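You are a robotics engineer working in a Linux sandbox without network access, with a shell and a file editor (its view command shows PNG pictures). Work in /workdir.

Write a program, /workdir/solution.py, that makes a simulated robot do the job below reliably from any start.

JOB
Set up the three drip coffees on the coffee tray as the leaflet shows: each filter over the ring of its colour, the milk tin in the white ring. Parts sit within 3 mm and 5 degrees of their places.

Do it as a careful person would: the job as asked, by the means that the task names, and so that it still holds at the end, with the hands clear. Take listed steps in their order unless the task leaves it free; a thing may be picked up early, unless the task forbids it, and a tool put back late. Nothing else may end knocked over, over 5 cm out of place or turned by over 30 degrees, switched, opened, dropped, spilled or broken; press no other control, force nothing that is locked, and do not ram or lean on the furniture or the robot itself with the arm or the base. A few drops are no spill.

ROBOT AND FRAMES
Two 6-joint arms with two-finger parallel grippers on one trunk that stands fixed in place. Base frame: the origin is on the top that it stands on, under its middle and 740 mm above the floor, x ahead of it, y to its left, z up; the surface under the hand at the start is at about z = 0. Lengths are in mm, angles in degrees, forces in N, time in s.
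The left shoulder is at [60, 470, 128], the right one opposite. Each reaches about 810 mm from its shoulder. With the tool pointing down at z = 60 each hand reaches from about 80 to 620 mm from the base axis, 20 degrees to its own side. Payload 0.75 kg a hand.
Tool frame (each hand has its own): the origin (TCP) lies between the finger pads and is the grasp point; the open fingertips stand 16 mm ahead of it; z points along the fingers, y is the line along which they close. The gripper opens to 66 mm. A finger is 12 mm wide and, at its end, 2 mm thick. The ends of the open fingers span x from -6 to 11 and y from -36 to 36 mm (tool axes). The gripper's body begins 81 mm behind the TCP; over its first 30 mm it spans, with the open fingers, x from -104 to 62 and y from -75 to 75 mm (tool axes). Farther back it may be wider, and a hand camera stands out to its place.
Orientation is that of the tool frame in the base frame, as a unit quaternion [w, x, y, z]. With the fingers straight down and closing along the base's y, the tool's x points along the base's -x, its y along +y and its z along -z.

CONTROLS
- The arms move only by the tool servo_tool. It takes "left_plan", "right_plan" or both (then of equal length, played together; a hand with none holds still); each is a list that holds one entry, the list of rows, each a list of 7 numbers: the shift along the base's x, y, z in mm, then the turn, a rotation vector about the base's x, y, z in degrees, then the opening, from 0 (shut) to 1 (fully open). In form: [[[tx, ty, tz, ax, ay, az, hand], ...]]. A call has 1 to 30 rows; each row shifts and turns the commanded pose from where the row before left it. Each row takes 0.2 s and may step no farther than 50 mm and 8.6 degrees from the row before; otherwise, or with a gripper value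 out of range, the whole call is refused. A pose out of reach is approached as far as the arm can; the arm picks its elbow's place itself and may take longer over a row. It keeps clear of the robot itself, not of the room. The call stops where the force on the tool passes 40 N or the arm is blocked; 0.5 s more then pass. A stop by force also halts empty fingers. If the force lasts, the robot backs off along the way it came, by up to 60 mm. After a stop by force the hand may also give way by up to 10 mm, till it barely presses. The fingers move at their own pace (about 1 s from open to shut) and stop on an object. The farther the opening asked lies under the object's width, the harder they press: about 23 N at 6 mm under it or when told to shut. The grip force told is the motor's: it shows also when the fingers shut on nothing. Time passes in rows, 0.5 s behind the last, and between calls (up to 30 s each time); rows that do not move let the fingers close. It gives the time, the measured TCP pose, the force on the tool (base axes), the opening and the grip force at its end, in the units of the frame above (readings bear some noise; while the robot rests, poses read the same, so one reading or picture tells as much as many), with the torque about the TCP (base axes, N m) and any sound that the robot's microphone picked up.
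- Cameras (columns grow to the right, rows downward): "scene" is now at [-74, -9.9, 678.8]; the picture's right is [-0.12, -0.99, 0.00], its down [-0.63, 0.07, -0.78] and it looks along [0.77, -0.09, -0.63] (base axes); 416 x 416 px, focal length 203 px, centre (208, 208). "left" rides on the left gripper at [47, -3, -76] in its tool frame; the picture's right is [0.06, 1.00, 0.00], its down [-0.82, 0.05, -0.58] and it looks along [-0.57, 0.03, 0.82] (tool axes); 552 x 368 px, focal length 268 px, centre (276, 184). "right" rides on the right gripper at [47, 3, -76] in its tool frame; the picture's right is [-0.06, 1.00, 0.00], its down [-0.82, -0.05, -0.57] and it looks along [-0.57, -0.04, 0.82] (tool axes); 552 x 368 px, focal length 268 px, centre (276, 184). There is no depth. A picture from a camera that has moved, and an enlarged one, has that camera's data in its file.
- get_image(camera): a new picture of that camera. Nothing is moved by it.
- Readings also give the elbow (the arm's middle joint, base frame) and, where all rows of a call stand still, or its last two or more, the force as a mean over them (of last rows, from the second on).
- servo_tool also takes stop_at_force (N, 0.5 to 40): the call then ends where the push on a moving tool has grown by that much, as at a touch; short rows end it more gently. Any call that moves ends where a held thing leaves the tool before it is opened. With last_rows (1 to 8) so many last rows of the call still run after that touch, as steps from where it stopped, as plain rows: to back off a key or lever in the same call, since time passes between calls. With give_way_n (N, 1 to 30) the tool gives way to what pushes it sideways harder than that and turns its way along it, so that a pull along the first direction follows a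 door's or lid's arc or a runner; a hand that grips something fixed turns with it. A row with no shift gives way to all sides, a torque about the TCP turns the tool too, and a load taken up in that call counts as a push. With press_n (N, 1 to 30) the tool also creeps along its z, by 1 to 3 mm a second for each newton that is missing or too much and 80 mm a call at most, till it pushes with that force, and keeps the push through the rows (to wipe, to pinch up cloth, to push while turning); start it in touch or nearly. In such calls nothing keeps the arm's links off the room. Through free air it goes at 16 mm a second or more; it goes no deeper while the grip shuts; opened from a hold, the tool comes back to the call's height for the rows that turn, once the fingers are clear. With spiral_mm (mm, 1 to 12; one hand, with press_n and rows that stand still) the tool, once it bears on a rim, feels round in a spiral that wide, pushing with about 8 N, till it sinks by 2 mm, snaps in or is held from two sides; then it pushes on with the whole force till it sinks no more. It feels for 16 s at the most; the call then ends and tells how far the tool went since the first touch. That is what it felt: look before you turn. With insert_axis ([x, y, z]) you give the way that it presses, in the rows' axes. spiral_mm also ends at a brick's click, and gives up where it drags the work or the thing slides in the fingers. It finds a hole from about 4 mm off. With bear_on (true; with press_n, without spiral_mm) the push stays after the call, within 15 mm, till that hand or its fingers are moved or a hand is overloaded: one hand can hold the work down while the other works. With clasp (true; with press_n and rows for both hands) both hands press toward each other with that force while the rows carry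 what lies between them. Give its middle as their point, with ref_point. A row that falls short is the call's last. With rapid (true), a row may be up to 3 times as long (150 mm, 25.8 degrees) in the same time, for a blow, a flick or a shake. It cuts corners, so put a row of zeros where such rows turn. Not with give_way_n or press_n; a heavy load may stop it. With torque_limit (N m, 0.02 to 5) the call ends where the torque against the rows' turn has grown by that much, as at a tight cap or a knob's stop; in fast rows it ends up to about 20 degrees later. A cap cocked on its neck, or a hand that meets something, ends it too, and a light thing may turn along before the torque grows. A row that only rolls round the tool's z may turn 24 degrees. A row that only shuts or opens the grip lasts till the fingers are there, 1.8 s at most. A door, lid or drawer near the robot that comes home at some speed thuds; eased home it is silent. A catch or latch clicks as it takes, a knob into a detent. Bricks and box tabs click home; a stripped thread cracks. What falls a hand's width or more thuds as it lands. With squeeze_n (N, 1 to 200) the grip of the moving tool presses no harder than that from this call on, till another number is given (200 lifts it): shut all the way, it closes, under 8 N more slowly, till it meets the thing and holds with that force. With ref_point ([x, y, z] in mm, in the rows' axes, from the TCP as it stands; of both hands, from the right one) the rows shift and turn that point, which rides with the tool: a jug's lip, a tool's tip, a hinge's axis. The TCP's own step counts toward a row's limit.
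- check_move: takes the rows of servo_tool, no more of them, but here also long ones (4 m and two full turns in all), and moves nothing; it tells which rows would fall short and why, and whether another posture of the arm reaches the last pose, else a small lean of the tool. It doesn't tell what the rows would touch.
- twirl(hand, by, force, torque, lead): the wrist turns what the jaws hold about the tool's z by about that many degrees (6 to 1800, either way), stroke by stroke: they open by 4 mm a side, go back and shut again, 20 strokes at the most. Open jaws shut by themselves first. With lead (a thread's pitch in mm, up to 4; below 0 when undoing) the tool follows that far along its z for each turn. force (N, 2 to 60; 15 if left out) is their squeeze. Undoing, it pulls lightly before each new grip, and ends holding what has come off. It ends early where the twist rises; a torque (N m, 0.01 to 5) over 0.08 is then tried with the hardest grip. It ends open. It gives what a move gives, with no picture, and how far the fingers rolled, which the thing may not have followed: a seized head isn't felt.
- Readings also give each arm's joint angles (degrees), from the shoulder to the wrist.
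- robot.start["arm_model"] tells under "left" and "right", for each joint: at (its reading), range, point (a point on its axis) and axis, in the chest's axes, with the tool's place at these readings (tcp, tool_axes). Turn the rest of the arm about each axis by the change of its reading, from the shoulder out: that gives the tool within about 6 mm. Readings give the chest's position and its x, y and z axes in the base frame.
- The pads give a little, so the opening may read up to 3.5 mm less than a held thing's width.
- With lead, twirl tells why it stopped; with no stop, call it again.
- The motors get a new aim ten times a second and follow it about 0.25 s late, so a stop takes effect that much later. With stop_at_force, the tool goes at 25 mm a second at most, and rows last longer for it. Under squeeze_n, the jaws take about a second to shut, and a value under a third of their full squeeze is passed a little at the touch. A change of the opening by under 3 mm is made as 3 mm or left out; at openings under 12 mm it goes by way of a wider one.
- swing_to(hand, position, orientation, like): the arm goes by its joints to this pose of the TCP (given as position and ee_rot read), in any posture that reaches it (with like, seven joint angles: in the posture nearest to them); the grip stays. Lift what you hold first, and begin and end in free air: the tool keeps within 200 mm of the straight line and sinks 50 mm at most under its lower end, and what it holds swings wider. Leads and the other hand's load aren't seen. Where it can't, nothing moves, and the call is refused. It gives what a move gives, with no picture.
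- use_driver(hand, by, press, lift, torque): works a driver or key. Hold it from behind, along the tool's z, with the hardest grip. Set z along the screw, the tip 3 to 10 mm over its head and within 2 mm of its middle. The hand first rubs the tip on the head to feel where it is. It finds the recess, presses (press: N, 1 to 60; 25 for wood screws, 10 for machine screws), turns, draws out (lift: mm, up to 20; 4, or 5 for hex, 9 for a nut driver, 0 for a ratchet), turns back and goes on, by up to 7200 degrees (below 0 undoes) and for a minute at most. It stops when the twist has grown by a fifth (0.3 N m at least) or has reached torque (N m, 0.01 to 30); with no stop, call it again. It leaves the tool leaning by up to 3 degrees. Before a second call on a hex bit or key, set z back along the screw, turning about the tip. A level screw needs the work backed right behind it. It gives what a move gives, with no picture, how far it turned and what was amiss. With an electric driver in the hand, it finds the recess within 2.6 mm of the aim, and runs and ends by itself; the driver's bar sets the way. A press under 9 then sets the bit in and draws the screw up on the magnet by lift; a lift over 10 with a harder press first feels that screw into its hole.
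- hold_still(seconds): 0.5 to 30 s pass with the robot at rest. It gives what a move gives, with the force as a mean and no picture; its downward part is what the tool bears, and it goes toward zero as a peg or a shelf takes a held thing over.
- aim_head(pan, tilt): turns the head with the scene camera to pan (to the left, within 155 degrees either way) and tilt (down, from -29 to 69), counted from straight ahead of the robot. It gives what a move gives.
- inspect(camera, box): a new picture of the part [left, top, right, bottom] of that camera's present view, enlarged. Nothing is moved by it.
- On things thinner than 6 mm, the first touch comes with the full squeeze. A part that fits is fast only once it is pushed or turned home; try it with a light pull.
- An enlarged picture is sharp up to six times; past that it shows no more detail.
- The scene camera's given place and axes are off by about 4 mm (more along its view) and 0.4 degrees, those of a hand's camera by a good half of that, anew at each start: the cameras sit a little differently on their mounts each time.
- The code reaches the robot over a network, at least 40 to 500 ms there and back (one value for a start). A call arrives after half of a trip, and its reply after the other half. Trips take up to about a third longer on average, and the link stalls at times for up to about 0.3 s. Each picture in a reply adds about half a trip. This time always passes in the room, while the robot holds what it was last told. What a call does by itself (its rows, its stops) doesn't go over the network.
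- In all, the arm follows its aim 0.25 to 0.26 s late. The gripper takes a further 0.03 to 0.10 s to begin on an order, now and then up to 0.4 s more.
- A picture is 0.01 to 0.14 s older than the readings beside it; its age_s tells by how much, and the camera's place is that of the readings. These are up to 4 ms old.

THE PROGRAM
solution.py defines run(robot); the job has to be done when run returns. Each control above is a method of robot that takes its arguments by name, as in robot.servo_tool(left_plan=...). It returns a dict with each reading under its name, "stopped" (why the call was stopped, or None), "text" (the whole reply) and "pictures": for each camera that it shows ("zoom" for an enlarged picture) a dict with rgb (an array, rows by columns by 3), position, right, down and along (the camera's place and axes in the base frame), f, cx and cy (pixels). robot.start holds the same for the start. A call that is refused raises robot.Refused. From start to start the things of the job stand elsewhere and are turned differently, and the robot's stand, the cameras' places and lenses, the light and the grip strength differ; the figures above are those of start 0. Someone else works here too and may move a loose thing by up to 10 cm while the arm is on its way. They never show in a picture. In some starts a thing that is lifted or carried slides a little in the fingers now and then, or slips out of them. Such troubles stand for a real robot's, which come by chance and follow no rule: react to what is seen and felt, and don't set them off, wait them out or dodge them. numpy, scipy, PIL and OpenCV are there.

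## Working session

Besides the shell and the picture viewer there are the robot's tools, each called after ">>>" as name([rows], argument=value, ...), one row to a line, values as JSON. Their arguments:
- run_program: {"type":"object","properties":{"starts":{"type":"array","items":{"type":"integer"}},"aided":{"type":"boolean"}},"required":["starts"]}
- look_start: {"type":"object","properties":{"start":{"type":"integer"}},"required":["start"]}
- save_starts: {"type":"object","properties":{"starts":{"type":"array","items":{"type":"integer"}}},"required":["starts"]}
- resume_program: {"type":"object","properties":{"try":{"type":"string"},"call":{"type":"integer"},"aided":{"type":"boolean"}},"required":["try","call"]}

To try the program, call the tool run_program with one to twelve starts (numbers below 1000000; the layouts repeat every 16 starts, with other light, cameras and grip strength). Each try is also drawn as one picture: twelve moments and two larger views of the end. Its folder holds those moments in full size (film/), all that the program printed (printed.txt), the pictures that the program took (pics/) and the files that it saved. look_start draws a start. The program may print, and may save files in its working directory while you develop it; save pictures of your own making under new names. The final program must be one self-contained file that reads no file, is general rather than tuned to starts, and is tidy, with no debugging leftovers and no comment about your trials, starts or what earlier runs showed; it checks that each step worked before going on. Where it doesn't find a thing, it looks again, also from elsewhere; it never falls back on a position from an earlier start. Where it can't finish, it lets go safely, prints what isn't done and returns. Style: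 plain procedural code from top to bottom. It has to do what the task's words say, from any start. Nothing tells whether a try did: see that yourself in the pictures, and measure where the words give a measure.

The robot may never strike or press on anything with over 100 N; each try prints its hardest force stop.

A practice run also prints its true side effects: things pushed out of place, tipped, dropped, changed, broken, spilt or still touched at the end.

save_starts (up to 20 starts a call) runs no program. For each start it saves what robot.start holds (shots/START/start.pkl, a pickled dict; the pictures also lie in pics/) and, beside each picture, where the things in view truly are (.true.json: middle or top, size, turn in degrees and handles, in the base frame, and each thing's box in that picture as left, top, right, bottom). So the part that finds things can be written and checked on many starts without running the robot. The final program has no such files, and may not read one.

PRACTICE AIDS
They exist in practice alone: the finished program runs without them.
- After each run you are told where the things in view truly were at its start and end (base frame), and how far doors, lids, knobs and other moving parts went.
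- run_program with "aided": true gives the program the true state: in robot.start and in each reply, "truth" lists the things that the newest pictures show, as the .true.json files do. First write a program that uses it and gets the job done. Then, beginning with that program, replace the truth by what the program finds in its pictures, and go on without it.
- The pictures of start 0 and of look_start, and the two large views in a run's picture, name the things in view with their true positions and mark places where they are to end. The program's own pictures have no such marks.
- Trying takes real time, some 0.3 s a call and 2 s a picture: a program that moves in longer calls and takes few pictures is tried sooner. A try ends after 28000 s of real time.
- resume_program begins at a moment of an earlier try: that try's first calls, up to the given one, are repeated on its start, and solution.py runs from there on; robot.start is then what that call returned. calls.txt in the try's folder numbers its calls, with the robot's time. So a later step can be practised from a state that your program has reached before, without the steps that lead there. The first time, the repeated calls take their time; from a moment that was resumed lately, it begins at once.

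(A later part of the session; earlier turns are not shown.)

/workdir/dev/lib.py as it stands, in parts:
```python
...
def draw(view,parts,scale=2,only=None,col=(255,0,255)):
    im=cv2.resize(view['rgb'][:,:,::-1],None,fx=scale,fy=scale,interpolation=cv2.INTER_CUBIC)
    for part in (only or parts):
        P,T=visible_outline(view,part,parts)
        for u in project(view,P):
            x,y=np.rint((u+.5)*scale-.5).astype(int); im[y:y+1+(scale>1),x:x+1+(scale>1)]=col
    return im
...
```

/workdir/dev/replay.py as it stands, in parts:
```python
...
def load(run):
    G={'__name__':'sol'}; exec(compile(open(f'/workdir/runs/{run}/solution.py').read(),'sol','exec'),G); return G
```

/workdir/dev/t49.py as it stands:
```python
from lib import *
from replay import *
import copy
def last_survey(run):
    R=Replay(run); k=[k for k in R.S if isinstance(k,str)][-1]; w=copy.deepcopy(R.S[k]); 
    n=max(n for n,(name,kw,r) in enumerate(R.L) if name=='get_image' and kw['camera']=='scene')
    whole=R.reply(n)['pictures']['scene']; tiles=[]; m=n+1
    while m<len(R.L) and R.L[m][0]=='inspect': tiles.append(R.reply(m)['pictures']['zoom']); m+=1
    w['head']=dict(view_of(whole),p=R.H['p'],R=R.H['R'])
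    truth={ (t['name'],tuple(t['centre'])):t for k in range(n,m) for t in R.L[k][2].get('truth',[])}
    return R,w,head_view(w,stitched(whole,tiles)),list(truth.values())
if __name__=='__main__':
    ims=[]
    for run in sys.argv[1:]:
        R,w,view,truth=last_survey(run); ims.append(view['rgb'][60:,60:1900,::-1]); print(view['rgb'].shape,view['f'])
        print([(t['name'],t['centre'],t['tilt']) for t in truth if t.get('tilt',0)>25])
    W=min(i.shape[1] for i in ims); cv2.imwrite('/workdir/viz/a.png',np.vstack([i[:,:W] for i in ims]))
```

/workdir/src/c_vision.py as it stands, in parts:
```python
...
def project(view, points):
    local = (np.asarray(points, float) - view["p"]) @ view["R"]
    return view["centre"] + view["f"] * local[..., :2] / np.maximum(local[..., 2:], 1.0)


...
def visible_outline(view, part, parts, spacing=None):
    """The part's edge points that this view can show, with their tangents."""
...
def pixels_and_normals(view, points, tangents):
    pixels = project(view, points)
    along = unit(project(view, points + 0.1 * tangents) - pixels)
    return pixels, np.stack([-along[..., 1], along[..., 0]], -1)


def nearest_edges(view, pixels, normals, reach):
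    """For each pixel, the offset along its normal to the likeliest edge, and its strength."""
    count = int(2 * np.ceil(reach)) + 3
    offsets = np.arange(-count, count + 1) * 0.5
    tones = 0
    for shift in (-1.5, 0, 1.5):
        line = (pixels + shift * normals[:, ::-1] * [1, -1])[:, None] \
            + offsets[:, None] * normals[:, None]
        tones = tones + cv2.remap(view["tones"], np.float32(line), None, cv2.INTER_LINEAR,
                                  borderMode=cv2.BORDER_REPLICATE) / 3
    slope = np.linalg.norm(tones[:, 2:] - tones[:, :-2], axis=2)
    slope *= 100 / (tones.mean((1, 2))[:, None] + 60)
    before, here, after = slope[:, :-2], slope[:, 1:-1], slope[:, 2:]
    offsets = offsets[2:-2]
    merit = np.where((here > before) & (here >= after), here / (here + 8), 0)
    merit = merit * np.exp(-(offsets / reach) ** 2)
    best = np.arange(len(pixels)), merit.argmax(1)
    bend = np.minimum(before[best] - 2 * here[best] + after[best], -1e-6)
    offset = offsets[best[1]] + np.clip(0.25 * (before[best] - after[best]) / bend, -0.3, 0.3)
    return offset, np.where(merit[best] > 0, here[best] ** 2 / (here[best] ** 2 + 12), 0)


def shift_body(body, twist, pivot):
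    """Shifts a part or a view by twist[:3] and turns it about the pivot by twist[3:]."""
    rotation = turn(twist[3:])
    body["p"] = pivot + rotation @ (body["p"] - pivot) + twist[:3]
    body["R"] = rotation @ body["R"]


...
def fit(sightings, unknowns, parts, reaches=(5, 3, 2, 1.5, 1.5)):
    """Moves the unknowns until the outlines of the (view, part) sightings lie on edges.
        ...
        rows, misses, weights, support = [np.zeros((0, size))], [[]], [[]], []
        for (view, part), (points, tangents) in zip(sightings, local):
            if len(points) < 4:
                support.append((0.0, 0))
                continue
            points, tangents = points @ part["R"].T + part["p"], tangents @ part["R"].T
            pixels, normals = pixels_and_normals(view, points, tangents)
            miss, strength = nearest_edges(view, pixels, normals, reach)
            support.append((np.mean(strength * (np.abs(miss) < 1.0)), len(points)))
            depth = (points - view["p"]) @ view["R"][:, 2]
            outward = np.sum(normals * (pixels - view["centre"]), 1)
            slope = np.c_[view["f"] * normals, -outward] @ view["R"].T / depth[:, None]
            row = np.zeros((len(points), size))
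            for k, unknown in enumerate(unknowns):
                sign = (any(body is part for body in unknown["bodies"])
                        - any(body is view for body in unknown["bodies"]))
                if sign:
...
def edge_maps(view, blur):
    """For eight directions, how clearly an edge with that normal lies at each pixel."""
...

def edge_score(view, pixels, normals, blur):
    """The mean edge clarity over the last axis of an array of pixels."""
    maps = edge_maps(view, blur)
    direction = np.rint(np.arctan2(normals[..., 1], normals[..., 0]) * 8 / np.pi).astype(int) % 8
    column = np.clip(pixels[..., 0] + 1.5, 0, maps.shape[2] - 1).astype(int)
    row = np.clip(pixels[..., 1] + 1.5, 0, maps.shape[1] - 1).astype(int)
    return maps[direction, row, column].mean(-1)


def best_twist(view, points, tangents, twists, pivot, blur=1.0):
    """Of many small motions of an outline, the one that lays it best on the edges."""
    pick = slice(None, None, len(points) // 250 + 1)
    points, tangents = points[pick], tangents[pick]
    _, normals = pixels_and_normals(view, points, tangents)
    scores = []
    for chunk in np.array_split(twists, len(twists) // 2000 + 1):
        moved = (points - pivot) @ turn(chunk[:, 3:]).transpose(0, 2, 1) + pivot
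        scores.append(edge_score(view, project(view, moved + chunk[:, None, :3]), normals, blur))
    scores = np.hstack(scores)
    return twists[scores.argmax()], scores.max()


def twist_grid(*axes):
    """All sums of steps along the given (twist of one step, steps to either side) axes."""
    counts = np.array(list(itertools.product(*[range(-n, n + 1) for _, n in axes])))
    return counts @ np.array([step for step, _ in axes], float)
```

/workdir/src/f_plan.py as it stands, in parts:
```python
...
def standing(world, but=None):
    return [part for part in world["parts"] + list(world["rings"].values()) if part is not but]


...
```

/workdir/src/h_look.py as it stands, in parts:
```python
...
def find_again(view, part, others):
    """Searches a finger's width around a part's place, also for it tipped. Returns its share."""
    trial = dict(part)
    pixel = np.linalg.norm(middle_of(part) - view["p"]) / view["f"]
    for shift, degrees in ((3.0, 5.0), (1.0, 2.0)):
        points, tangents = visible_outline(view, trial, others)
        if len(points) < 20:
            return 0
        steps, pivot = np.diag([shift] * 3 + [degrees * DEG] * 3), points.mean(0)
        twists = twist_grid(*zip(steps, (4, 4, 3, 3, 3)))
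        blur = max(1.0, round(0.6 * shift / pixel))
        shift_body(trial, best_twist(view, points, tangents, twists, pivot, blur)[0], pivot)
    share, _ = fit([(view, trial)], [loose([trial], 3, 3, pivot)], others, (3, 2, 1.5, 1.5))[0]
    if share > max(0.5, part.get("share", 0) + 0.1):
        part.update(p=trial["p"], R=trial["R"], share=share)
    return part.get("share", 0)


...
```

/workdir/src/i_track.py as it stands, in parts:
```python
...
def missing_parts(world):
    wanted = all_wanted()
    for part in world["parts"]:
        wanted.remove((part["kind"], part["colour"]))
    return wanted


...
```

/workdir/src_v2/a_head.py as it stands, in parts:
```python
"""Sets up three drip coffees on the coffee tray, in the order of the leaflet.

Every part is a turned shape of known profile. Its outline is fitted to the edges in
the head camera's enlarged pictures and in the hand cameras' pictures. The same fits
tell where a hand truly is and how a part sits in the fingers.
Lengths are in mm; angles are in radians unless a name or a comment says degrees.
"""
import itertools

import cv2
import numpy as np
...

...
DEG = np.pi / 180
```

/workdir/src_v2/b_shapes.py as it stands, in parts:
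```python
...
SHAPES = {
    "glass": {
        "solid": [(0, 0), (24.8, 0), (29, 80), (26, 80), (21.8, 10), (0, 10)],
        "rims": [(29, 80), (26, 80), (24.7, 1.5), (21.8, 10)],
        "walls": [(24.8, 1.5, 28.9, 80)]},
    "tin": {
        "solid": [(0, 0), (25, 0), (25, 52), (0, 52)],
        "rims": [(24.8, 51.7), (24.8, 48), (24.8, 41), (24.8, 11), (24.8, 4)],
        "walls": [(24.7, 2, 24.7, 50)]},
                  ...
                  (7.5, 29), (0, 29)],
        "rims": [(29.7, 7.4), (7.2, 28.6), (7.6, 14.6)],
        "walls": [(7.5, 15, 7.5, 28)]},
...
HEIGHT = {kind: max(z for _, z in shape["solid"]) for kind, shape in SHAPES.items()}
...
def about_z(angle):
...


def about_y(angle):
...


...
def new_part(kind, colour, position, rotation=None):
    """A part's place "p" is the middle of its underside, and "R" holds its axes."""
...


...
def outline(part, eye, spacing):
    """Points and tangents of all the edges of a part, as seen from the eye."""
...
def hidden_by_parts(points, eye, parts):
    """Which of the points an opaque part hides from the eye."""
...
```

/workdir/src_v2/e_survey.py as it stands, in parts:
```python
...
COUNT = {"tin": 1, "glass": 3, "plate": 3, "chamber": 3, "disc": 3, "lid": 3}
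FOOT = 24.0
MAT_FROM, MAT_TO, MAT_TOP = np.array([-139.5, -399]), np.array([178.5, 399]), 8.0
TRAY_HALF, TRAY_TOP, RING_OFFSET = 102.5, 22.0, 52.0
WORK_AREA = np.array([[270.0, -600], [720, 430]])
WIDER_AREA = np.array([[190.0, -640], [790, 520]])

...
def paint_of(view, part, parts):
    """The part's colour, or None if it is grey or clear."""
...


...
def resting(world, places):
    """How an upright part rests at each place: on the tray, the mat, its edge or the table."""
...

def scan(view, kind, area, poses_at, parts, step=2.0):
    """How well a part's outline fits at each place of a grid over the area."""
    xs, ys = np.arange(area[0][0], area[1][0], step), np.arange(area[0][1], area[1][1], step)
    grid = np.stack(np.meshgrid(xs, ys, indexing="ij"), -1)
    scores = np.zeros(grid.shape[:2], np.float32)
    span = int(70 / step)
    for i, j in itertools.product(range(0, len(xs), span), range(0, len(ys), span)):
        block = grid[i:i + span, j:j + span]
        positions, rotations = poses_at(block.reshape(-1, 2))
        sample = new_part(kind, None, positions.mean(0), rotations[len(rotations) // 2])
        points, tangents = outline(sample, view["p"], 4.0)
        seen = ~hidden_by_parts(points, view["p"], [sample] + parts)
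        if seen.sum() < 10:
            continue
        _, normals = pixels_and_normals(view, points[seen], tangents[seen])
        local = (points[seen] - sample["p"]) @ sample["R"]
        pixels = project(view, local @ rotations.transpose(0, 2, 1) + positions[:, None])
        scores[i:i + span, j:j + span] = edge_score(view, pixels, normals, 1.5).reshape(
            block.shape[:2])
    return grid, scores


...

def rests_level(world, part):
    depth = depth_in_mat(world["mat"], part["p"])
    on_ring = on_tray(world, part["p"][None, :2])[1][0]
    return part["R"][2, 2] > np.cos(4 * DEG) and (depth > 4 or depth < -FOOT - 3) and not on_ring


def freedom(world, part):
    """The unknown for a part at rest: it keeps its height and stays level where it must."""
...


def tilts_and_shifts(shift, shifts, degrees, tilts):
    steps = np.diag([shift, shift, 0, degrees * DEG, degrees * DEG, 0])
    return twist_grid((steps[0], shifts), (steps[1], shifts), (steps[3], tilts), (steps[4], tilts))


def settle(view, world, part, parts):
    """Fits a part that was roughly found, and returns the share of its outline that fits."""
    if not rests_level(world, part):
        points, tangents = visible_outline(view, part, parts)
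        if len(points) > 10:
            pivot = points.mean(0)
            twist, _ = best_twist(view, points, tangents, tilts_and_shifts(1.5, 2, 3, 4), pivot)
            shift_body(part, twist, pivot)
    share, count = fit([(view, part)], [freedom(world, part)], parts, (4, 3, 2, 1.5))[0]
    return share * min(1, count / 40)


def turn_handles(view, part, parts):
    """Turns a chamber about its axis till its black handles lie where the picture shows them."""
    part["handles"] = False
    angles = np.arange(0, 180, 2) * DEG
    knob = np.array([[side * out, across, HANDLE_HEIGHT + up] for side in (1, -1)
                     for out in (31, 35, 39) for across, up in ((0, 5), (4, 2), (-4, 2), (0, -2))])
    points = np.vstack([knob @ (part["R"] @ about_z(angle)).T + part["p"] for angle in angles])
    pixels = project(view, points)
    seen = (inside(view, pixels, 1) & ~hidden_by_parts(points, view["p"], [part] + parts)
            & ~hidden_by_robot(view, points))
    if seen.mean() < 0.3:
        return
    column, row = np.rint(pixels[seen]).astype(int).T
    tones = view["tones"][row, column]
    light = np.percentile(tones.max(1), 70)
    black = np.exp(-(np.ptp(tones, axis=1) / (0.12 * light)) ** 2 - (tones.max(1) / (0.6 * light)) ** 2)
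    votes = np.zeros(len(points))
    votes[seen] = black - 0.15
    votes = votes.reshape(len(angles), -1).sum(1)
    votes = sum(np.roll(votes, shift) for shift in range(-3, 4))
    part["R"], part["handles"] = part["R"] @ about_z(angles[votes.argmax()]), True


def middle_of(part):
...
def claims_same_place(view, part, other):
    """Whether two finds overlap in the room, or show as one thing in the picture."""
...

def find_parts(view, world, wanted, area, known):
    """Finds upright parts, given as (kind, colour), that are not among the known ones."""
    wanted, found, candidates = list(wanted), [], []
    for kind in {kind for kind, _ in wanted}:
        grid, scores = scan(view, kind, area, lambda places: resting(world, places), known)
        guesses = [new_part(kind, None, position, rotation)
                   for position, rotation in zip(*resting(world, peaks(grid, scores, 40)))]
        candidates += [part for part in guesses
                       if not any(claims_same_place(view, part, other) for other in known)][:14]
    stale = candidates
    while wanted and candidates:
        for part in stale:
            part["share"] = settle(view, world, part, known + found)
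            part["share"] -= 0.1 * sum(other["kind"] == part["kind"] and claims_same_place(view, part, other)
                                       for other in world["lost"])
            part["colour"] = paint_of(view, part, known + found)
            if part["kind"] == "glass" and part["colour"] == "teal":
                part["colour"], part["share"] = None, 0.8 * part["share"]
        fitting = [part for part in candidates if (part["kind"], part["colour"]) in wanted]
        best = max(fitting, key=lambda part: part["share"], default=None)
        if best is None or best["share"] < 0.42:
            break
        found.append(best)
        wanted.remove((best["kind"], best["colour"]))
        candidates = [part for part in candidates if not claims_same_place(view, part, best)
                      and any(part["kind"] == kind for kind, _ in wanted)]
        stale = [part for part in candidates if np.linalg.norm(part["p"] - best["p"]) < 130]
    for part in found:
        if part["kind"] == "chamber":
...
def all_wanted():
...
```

View /workdir/viz/a.png

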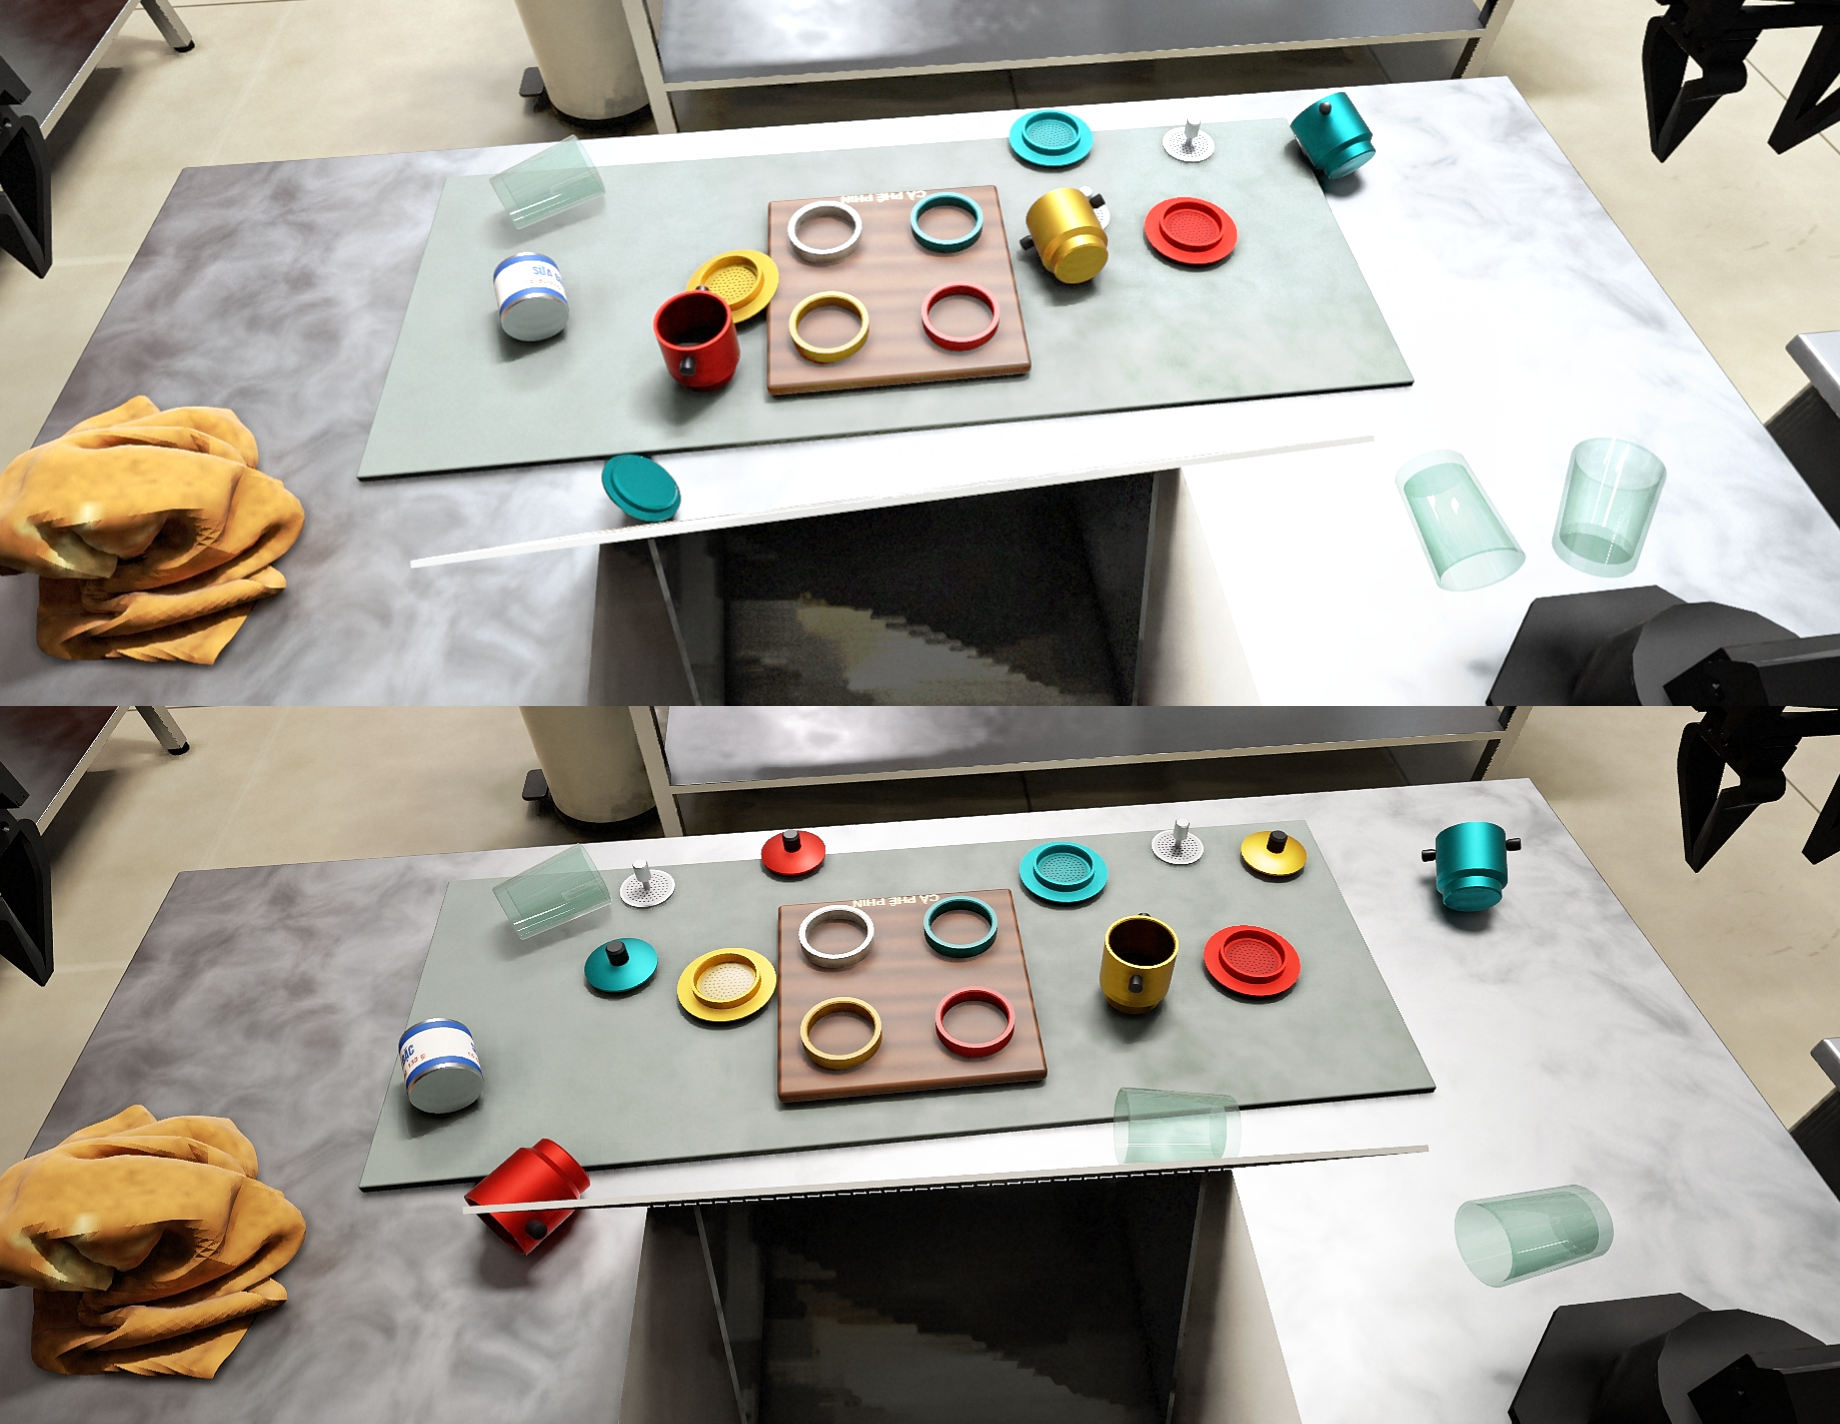

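```bash
cd /workdir && cat > dev/sub.py <<'E'
def sub(f,a,b):
    s=open(f).read(); assert s.count(a)==1,(f,a,s.count(a)); open(f,'w').write(s.replace(a,b))
def between(f,start,end,b):
    s=open(f).read(); i=s.index(start); j=s.index(end,i) if end else len(s); open(f,'w').write(s[:i]+b+s[j:])
E
python3 - <<'E'
import sys; sys.path.insert(0,'dev')
from sub import *
f='src/e_survey.py'
sub(f,'''FOOT = 24.0
''','''FOOT = 24.0
# How far from upright a part comes to lie when it falls over, in degrees.
FALLEN = {"glass": (87,), "tin": (90,), "plate": (), "chamber": (71, 90), "disc": (122,), "lid": (139,)}
''')
sub(f,'''WIDER_AREA = np.array([[190.0, -640], [790, 520]])''','''WIDER_AREA = np.array([[170.0, -660], [740, 540]])''')
between(f,'def scan(','def rests_level','''def lying(world, kind, tilt, heading, places):
    """How a fallen part lies with its middle at each place and its top toward the heading."""
    axes = about_z(heading) @ about_y(tilt)
    lowest = (np.array(SHAPES[kind]["solid"]) @ [-np.sin(tilt), np.cos(tilt)]).min()
    offset = np.r_[-axes[:2, 2] * HEIGHT[kind] / 2, -lowest]
    return resting(world, places)[0] + offset, np.tile(axes, (len(places), 1, 1))


def scan(view, kind, area, poses_at, parts, step=2.0):
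    """How well a part's outline fits at each place of a grid over the area."""
    xs, ys = np.arange(area[0][0], area[1][0], step), np.arange(area[0][1], area[1][1], step)
    grid = np.stack(np.meshgrid(xs, ys, indexing="ij"), -1)
    scores = np.zeros(grid.shape[:2], np.float32)
    span = 35
    for i, j in itertools.product(range(0, len(xs), span), range(0, len(ys), span)):
        block = grid[i:i + span, j:j + span]
        positions, rotations = poses_at(block.reshape(-1, 2))
        sample = new_part(kind, None, positions.mean(0), rotations[len(rotations) // 2])
        points, tangents = outline(sample, view["p"], 2 * step)
        seen = ~hidden_by_parts(points, view["p"], [sample] + parts)
        if seen.sum() < 10:
            continue
        _, normals = pixels_and_normals(view, points[seen], tangents[seen])
        local = (points[seen] - sample["p"]) @ sample["R"]
        pixels = project(view, local @ rotations.transpose(0, 2, 1) + positions[:, None])
        scores[i:i + span, j:j + span] = edge_score(view, pixels, normals, 0.75 * step).reshape(
            block.shape[:2])
    return grid, scores


def guesses(view, kind, area, ways, parts, step):
    """The part at the places where it fits best, each in the best of the ways that it may rest."""
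    grids, scores = zip(*[scan(view, kind, area, way, parts, step) for way in ways])
    choice, scores = np.argmax(scores, 0), np.max(scores, 0)
    cells = np.argwhere((scores == cv2.dilate(scores, np.ones((11, 11)))) & (scores > 0))
    cells = cells[np.argsort(-scores[tuple(cells.T)])[:40]]
    poses = [ways[choice[i, j]](grids[0][i, j][None]) for i, j in cells]
    found = [new_part(kind, None, position[0], rotation[0]) for position, rotation in poses]
    return [part for part in found
            if not any(claims_same_place(view, part, other) for other in parts)][:14]


def is_fallen(part):
    return part["R"][2, 2] < np.cos(45 * DEG)


''')
between(f,'def tilts_and_shifts','def turn_handles','''def tilts_and_shifts(part, shifts, degrees, tilts):
    """Twists on a grid: shifts along the base's axes, and tilts of the part's own axis."""
    return twist_grid(*[(np.r_[way, 0, 0, 0] * step, count) for way, (step, count) in zip(np.eye(3), shifts)],
                      *[(np.r_[0, 0, 0, hinge] * degrees * DEG, tilts) for hinge in part["R"].T[:2]])


def settle(view, world, part, parts):
    """Fits a part that was roughly found, and returns the share of its outline that fits."""
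    if not rests_level(world, part):
        points, tangents = visible_outline(view, part, parts)
        if len(points) > 10:
            pivot = points.mean(0)
            twists = tilts_and_shifts(part, [(1.5, 2)] * 2, 3, 4)
            shift_body(part, best_twist(view, points, tangents, twists, pivot)[0], pivot)
    share, count = fit([(view, part)], [freedom(world, part)], parts, (4, 3, 2, 1.5))[0]
    return share * min(1, count / 40)


''')
between(f,'def find_parts','    stale = candidates','''def find_parts(view, world, wanted, area, known, fallen_too=False, least=0.42):
    """Finds parts, given as (kind, colour), that are not among the known ones."""
    wanted, found, candidates = list(wanted), [], []
    for kind in sorted({kind for kind, _ in wanted}):
        candidates += guesses(view, kind, area, [partial(resting, world)], known, 2.0)
        for tilt in FALLEN[kind] * fallen_too:
            ways = [partial(lying, world, kind, tilt * DEG, heading * DEG) for heading in range(0, 360, 12)]
            candidates += guesses(view, kind, area, ways, known, 3.0)
''')
sub(f,'best["share"] < 0.42:','best["share"] < least:')
sub('src/a_head.py','import itertools\n','import itertools\nfrom functools import partial\n')
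sub('src/h_look.py','''        steps, pivot = np.diag([shift] * 3 + [degrees * DEG] * 3), points.mean(0)
        twists = twist_grid(*zip(steps, (4, 4, 3, 3, 3)))
''','''        pivot = points.mean(0)
        twists = tilts_and_shifts(trial, [(shift, 4), (shift, 4), (shift, 3)], degrees, 3)
''')
sub('src/b_shapes.py','(24.8, 11), (24.8, 4)]','(24.8, 11), (24.8, 4), (24.8, 0.3)]')
sub('src/b_shapes.py','"rims": [(29.7, 7.4), (7.2, 28.6), (7.6, 14.6)]','"rims": [(29.7, 7.4), (7.2, 28.6), (7.6, 14.6), (24.2, 0.3)]')
E
cd dev; cat > t50.py <<'E'
from t49 import *
import time
for run in sys.argv[1:]:
    R,w,view,truth=last_survey(run); truth=[t for t in truth if 'tilt' in t and t['centre'][2]>0 and 'tray' not in t['name'] and 'shirt' not in t['name']]
    w['parts']=[]; w['lost']=[]; t0=time.time()
    wanted=[(k,t['name'].split()[0] if k in('plate','chamber','lid') else None) for t in truth for k in COUNT if k in t['name'].split()]
    wanted=all_wanted()
    w['parts']=find_parts(view,w,wanted,WIDER_AREA,standing(w),least=0.6); print('upright',len(w['parts']),time.time()-t0)
    w['parts']+=find_parts(view,w,missing_parts(w),WIDER_AREA,standing(w),True); print(time.time()-t0)
    for p in w['parts']:
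        t=min(truth,key=lambda t:np.linalg.norm(t['centre']-middle_of(p)))
        print(p['kind'],p['colour'],'%.2f'%p['share'],middle_of(p).round(),'tilt %.0f'%(np.arccos(p['R'][2,2])/DEG),'|',t['name'],(middle_of(p)-t['centre']).round(),t['tilt'])
    print('missing',missing_parts(w))
    pickle.dump({k:v for k,v in w.items() if k!='head'},open(f'/tmp/fallen_{run}.pkl','wb'))
    cv2.imwrite(f'/workdir/viz/{run}.png',draw(view,standing(w),1))
E
export OMP_NUM_THREADS=1; (python3 t50.py 019_start5 019_start3 > /tmp/o1 2>&1 &  python3 t50.py 019_start9 018_start3 > /tmp/o2 2>&1; wait); cat /tmp/o1 /tmp/o2
```

```text
upright 4 12.428529500961304
115.78323268890381
chamber red 0.89 [413. 131.  39.] tilt 0 | red filter chamber [ 0.  1. -0.] 0
disc None 0.88 [ 631. -312.   24.] tilt 0 | coffee press disc [2. 1. 0.] 0
plate red 0.85 [ 516. -283.   16.] tilt 0 | red drip plate [ 1.  1. -1.] 0
plate teal 0.85 [ 649. -182.   16.] tilt 0 | teal drip plate [ 1.  2. -1.] 0
chamber gold 0.93 [ 497. -170.   36.] tilt 90 | gold filter chamber [1. 1. 0.] 90
chamber teal 0.83 [ 597. -436.   36.] tilt 72 | teal filter chamber [-3.  4.  4.] 71
tin None 0.80 [482. 270.  33.] tilt 90 | small milk tin [ 0.  2. -0.] 90
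glass None 0.64 [ 214. -496.   26.] tilt 87 | small drip glass [ 2. -1.  0.] 87
disc None 0.64 [301. 188.  13.] tilt 128 | teal filter lid [-1. 15. -2.] 139
glass None 0.60 [236. 111.  25.] tilt 85 | teal filter lid [-66. -62.  10.] 139
disc None 0.60 [ 322. -263.   18.] tilt 123 | small drip glass [105. 125.  -9.] 87
glass None 0.59 [ 219. -389.   25.] tilt 87 | small drip glass [ 2. -1. -2.] 87
lid gold 0.54 [497. 118.  22.] tilt 0 | gold drip plate [9. 7. 2.] 9
missing [('plate', 'gold'), ('lid', 'teal'), ('lid', 'red')]
upright 11 11.540078163146973
88.80653834342957
disc None 0.98 [ 598. -280.   24.] tilt 0 | coffee press disc [ 0. -2. -0.] 0
chamber gold 0.97 [ 361. -212.   39.] tilt 0 | gold filter chamber [-1. -3.  0.] 0
disc None 0.95 [ 525. -213.   24.] tilt 0 | coffee press disc [-1. -3. -0.] 0
disc None 0.86 [655. 289.  24.] tilt 0 | coffee press disc [-3. -2. -0.] 0
plate red 0.86 [ 463. -315.   17.] tilt 0 | red drip plate [-1. -2. -0.] 0
plate teal 0.86 [ 638. -118.   16.] tilt 0 | teal drip plate [-1. -2. -1.] 0
plate gold 0.85 [497. 126.  17.] tilt 0 | gold drip plate [-2. -3. -0.] 0
lid red 0.80 [635.  26.  23.] tilt 0 | red filter lid [-1. -2. -0.] 0
lid teal 0.78 [537. 248.  23.] tilt 0 | teal filter lid [-2. -2. -0.] 0
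glass None 0.74 [ 353. -338.   48.] tilt 0 | small drip glass [-1. -4. -0.] 0
lid gold 0.67 [ 639. -432.   21.] tilt 17 | gold filter lid [ 0. -3.  1.] 17
chamber teal 0.92 [ 651. -490.   29.] tilt 90 | teal filter chamber [ 1. -2. -0.] 90
tin None 0.75 [251. 443.  26.] tilt 81 | small milk tin [-1.  1. -2.] 83
glass None 0.62 [ 261. -405.   28.] tilt 87 | small drip glass [-1. -4.  1.] 87
glass None 0.62 [239.  70.  27.] tilt 81 | gold drip plate [-260.  -59.   10.] 0
missing [('chamber', 'red')]
upright 9 12.21874475479126
104.28058409690857
chamber gold 0.97 [ 468. -201.   39.] tilt 0 | gold filter chamber [7. 5. 0.] 0
disc None 0.95 [632. 206.  24.] tilt 0 | coffee press disc [ 3.  7. -0.] 0
disc None 0.94 [ 640. -280.   24.] tilt 0 | coffee press disc [ 8.  6. -0.] 0
plate red 0.88 [ 489. -307.   17.] tilt 0 | red drip plate [ 8.  5. -0.] 0
plate teal 0.86 [ 612. -167.   16.] tilt 0 | teal drip plate [ 6.  7. -1.] 0
plate gold 0.85 [505. 130.  17.] tilt 0 | gold drip plate [ 3.  6. -0.] 0
lid teal 0.84 [536. 218.  23.] tilt 0 | teal filter lid [ 3.  6. -0.] 0
lid red 0.81 [663.  76.  23.] tilt 0 | red filter lid [ 5.  7. -0.] 0
lid gold 0.76 [ 619. -365.   23.] tilt 0 | gold filter lid [ 9.  6. -0.] 0
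chamber teal 0.94 [ 562. -524.   32.] tilt 71 | teal filter chamber [10.  5.  0.] 71
tin None 0.88 [428. 335.  33.] tilt 90 | small milk tin [1. 5. 0.] 90
chamber red 0.83 [312. 251.  30.] tilt 90 | red filter chamber [1. 3. 1.] 90
glass None 0.69 [ 216. -423.   27.] tilt 87 | small drip glass [8. 2. 0.] 87
disc None 0.68 [323. 194.  18.] tilt 123 | red filter chamber [ 12. -54. -11.] 90
glass None 0.64 [606. 278.  36.] tilt 87 | small drip glass [2. 5. 1.] 87
glass None 0.53 [ 256. -182.   27.] tilt 80 | small drip glass [-59.  23.  -0.] 87
missing []
upright 15 11.678658962249756
21.73930287361145
chamber red 0.96 [626. 146.  39.] tilt 0 | red filter chamber [-2. -2.  0.] 0
chamber gold 0.96 [ 396. -182.   39.] tilt 0 | gold filter chamber [-1. -3.  0.] 0
disc None 0.95 [ 593. -277.   24.] tilt 0 | coffee press disc [-1. -2. -0.] 0
chamber teal 0.90 [ 533. -438.   36.] tilt 16 | teal filter chamber [ 0. -2. -0.] 16
tin None 0.90 [327. 341.  32.] tilt 17 | small drip glass [-76. 130. -16.] 0
disc None 0.90 [643. 302.  24.] tilt 0 | coffee press disc [-3. -2. -0.] 0
plate red 0.87 [ 461. -310.   17.] tilt 0 | red drip plate [-1. -3. -0.] 0
plate teal 0.86 [ 643. -112.   16.] tilt 0 | teal drip plate [-1. -2. -1.] 0
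plate gold 0.85 [500. 136.  17.] tilt 0 | gold drip plate [-2. -3. -0.] 0
glass None 0.80 [ 458. -450.   40.] tilt 0 | small drip glass [ 0. -3.  0.] 0
lid teal 0.79 [500. 235.  23.] tilt 0 | teal filter lid [-2. -2. -0.] 0
lid red 0.78 [648.  19.  23.] tilt 0 | red filter lid [-1. -2. -0.] 0
glass None 0.75 [ 368. -283.   48.] tilt 0 | small drip glass [-1. -3. -0.] 0
glass None 0.72 [400. 208.  48.] tilt 0 | small drip glass [-3. -3.  0.] 0
lid gold 0.66 [ 640. -450.   14.] tilt 0 | gold filter lid [ 2. -3. -1.] 2
disc None 0.67 [ 318. -320.   14.] tilt 123 | small drip glass [-51. -40. -34.] 0
missing []
```

```bash
cd /workdir/dev; cat > t51.py <<'E'
from t49 import *
ims=[]
for run,pts in (('018_start3',[(520,-170,22),(318,-320,14)]),('018_start10',[(639,-374,22)]),('019_start5',[(302,173,15),(611,273,35),(488,111,20)]),('019_start3',[(385,295,35)]),('019_start9',[(315,-205,27)])):
    R,w,view,truth=last_survey(run)
    for p in pts:
        u=project(view,p).round().astype(int); im=np.pad(view['rgb'],((80,80),(80,80),(0,0)))[u[1]:u[1]+160,u[0]:u[0]+160,::-1]
        ims.append(cv2.resize(im,None,fx=2.5,fy=2.5,interpolation=cv2.INTER_CUBIC))
cv2.imwrite('/workdir/viz/a.png',np.vstack([np.hstack(ims[:4]),np.hstack(ims[4:])]))
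E
OMP_NUM_THREADS=1 python3 t51.py
```

```text
(no output)
```

View /workdir/viz/a.png

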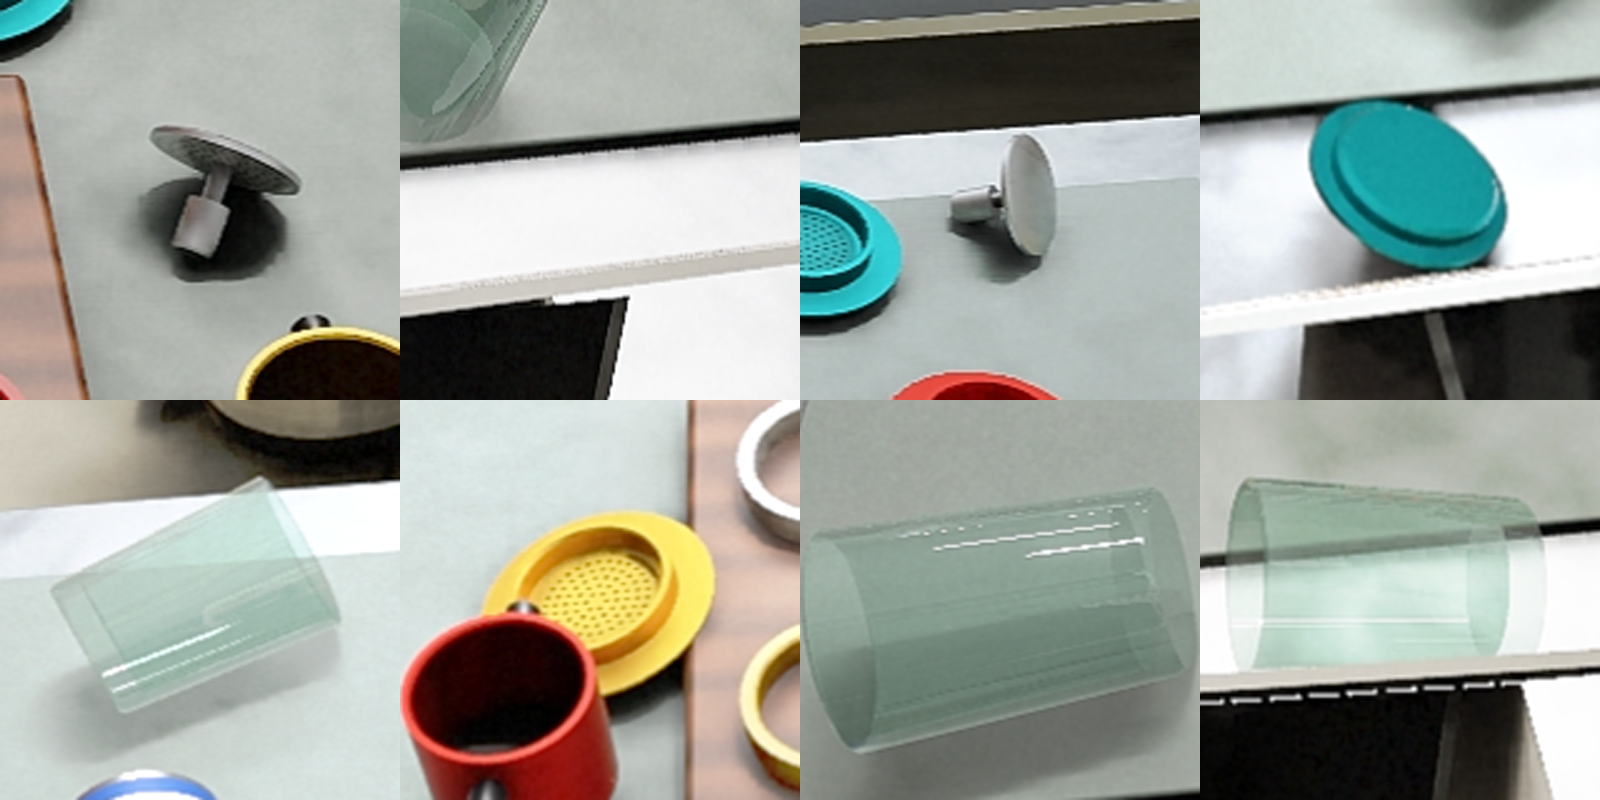

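```bash
cd /workdir && python3 - <<'E'
import sys; sys.path.insert(0,'dev')
from sub import *
f='src/c_vision.py'
between(f,'def edge_score','def best_twist','''def edge_score(view, pixels, normals, blur):
    """The mean edge clarity over the last axis of an array of pixels."""
    maps = edge_maps(view, blur)
    column = np.clip(pixels[..., 0] + 1.5, 0, maps.shape[2] - 1).astype(int)
    row = np.clip(pixels[..., 1] + 1.5, 0, maps.shape[1] - 1).astype(int)
    return maps[direction_of(normals), row, column] @ even_weights(normals)


''')
sub(f,'def nearest_edges(','''def direction_of(normals):
    return np.rint(np.arctan2(normals[:, 1], normals[:, 0]) * 8 / np.pi).astype(int) % 8


def even_weights(normals):
    """Weights that let an outline's directions count alike, so that no straight edge passes for it."""
    directions = direction_of(normals)
    weights = 1 / (np.bincount(directions)[directions] + len(normals) / 16)
    return weights / weights.sum()


def nearest_edges(''')
sub(f,'support.append((np.mean(strength * (np.abs(miss) < 1.0)), len(points)))','support.append((strength * (np.abs(miss) < 1.0) @ even_weights(normals), len(points)))')
f='src/e_survey.py'
sub(f,'''    return [part for part in found
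            if not any(claims_same_place(view, part, other) for other in parts)][:14]''','''    return [part for part in found if not any(claims_same_place(view, part, other) for other in parts)
            and not all(world.get("leaflet", [[0, 0, 0, 1]]) @ np.r_[middle_of(part), 1] < 0)][:14]''')
sub(f,'def guesses(view, kind,','def guesses(view, world, kind,')
sub(f,'guesses(view, kind, area, [partial','guesses(view, world, kind, area, [partial')
sub(f,'guesses(view, kind, area, ways, known','guesses(view, world, kind, area, ways, known')
E
cd dev; sed -i "s/^    for p in w\['parts'\]:/    for p in [p for p in w['parts'] if is_fallen(p) or p['share']<0.7]:/" t50.py
export OMP_NUM_THREADS=1; (python3 t50.py 019_start5 019_start3 > /tmp/o1 2>&1 &  python3 t50.py 019_start9 018_start3 018_start10 > /tmp/o2 2>&1; wait); cat /tmp/o1 /tmp/o2
```

```text
upright 4 11.365652799606323
111.65812754631042
chamber teal 0.92 [ 598. -437.   35.] tilt 72 | teal filter chamber [-2.  3.  3.] 71
chamber gold 0.91 [ 497. -170.   36.] tilt 90 | gold filter chamber [1. 1. 0.] 90
tin None 0.79 [482. 270.  33.] tilt 90 | small milk tin [ 0.  2. -0.] 90
disc None 0.67 [301. 188.  13.] tilt 128 | teal filter lid [-1. 15. -2.] 139
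glass None 0.63 [ 214. -496.   26.] tilt 87 | small drip glass [ 2. -1.  0.] 87
glass None 0.58 [ 219. -389.   25.] tilt 87 | small drip glass [ 2. -1. -2.] 87
lid gold 0.53 [497. 118.  22.] tilt 0 | gold drip plate [9. 7. 2.] 9
disc None 0.45 [ 548. -194.   24.] tilt 0 | coffee press disc [1. 1. 0.] 0
missing [('glass', None), ('plate', 'gold'), ('lid', 'teal'), ('lid', 'red')]
upright 11 11.819286108016968
89.95463585853577
lid gold 0.69 [ 639. -432.   21.] tilt 17 | gold filter lid [ 0. -3.  1.] 17
chamber teal 0.95 [ 652. -491.   28.] tilt 90 | teal filter chamber [ 2. -3. -1.] 90
tin None 0.84 [249. 440.  27.] tilt 83 | small milk tin [-3. -2. -1.] 83
glass None 0.63 [ 261. -405.   28.] tilt 87 | small drip glass [-1. -4.  1.] 87
glass None 0.44 [451. 114.  36.] tilt 89 | gold drip plate [-48. -15.  19.] 0
missing [('chamber', 'red')]
upright 9 11.52948784828186
100.58786845207214
chamber teal 0.93 [ 562. -524.   32.] tilt 71 | teal filter chamber [10.  5.  0.] 71
tin None 0.86 [428. 335.  33.] tilt 90 | small milk tin [1. 5. 0.] 90
chamber red 0.81 [312. 251.  30.] tilt 90 | red filter chamber [1. 3. 1.] 90
glass None 0.67 [ 216. -423.   27.] tilt 87 | small drip glass [8. 2. 0.] 87
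glass None 0.66 [606. 278.  36.] tilt 87 | small drip glass [2. 5. 1.] 87
disc None 0.61 [ 226. -479.   18.] tilt 96 | small drip glass [ 18. -54.  -9.] 87
glass None 0.47 [ 535. -190.   38.] tilt 92 | gold filter chamber [74. 16. -1.] 0
missing []
upright 15 11.476842880249023
21.52233099937439
lid gold 0.69 [ 640. -450.   14.] tilt 0 | gold filter lid [ 2. -3. -1.] 2
glass None 0.69 [400. 208.  48.] tilt 0 | small drip glass [-3. -3.  0.] 0
disc None 0.57 [323. 413.  13.] tilt 119 | small drip glass [-80. 202. -35.] 0
missing []
upright 15 10.498031854629517
20.04513955116272
glass None 0.67 [315. 261.  43.] tilt 11 | small drip glass [-2.  2. -1.] 11
disc None 0.59 [ 641. -376.   21.] tilt 125 | coffee press disc [ 2. -2. -1.] 122
missing []
```

```bash
cd /workdir/dev; cat > t52.py <<'E'
from t49 import *
ims=[]
for run,pts in (('018_start3',[('disc',520,-170,22),('disc',323,413,13)]),('019_start5',[('lid',302,173,15),('glass',611,273,35),('plate',488,111,20)]),('019_start3',[('glass',385,295,35)]),('019_start9',[('glass',315,-205,27),('disc',226,-479,18)])):
    R,w,view,truth=last_survey(run); w=dict(w,**pickle.load(open(f'/tmp/fallen_{run}.pkl','rb')))
    for kind,*p in pts:
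        known=[q for q in standing(w) if np.linalg.norm(middle_of(q)-p)>30]; area=np.array([p[:2],p[:2]])+[[-40],[40]]
        ways=[partial(lying,w,kind,t*DEG,h*DEG) for t in FALLEN[kind] for h in range(0,360,12)] or [partial(resting,w)]
        sc=max(scan(view,kind,area,way,known,3.0)[1].max() for way in ways)
        c=guesses(view,w,kind,area,ways,known,3.0)[:3]
        for q in c: q['share']=settle(view,w,q,known)
        print(run,kind,'scan %.2f'%sc,[((middle_of(q)-p).round().tolist(),round(q['share'],2),round(np.arccos(q['R'][2,2])/DEG),paint_of(view,q,known)) for q in c])
        q=max(c,key=lambda q:q['share'])
        u=project(view,p).round().astype(int); im=np.pad(draw(view,known+[q],2,only=[q]),((200,200),(200,200),(0,0)))[2*u[1]:2*u[1]+400,2*u[0]:2*u[0]+400]
        ims.append(im)
cv2.imwrite('/workdir/viz/a.png',np.vstack([np.hstack(ims[:4]),np.hstack(ims[4:])]))
E
OMP_NUM_THREADS=1 python3 t52.py
```

```text
018_start3 disc scan 0.24 [([-14.0, -2.0, 2.0], np.float64(0.44), 109, None), ([-38.0, -18.0, -0.0], np.float64(0.36), 113, None), ([-24.0, 40.0, -2.0], np.float64(0.25), 127, None)]
018_start3 disc scan 0.26 [([-4.0, -1.0, 1.0], np.float64(0.54), 124, None), ([20.0, 18.0, 1.0], np.float64(0.37), 114, None), ([-42.0, -1.0, 2.0], np.float64(0.37), 109, None)]
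019_start5 lid scan 0.33 [([-0.0, 2.0, 1.0], np.float64(0.7), 137, None), ([-2.0, 25.0, 1.0], np.float64(0.31), 130, None), ([41.0, -36.0, 8.0], np.float64(0.29), 130, None)]
019_start5 glass scan 0.15 [([-0.0, 1.0, 0.0], np.float64(0.45), 87, None), ([-19.0, -4.0, -1.0], np.float64(0.27), 88, None), ([41.0, -5.0, 1.0], np.float64(0.19), 99, None)]
019_start5 plate scan 0.29 [([4.0, 3.0, -4.0], np.float64(0.43), 0, 'gold'), ([-24.0, -36.0, 19.0], np.float64(0.29), 17, 'gold'), ([39.0, -4.0, -3.0], np.float64(0.24), 0, 'gold')]
019_start3 glass scan 0.13 [([-3.0, -3.0, 0.0], np.float64(0.47), 87, None), ([-40.0, -4.0, -0.0], np.float64(0.28), 86, None), ([-16.0, -24.0, -0.0], np.float64(0.21), 84, None)]
019_start9 glass scan 0.13 [([6.0, 4.0, 2.0], np.float64(0.42), 86, None), ([23.0, 31.0, 6.0], np.float64(0.18), 87, None)]
019_start9 disc scan 0.27 [([-2.0, 7.0, -3.0], np.float64(0.48), 112, None), ([33.0, 5.0, -4.0], np.float64(0.24), 120, None), ([-43.0, -20.0, -6.0], np.float64(0.16), 128, None)]
```

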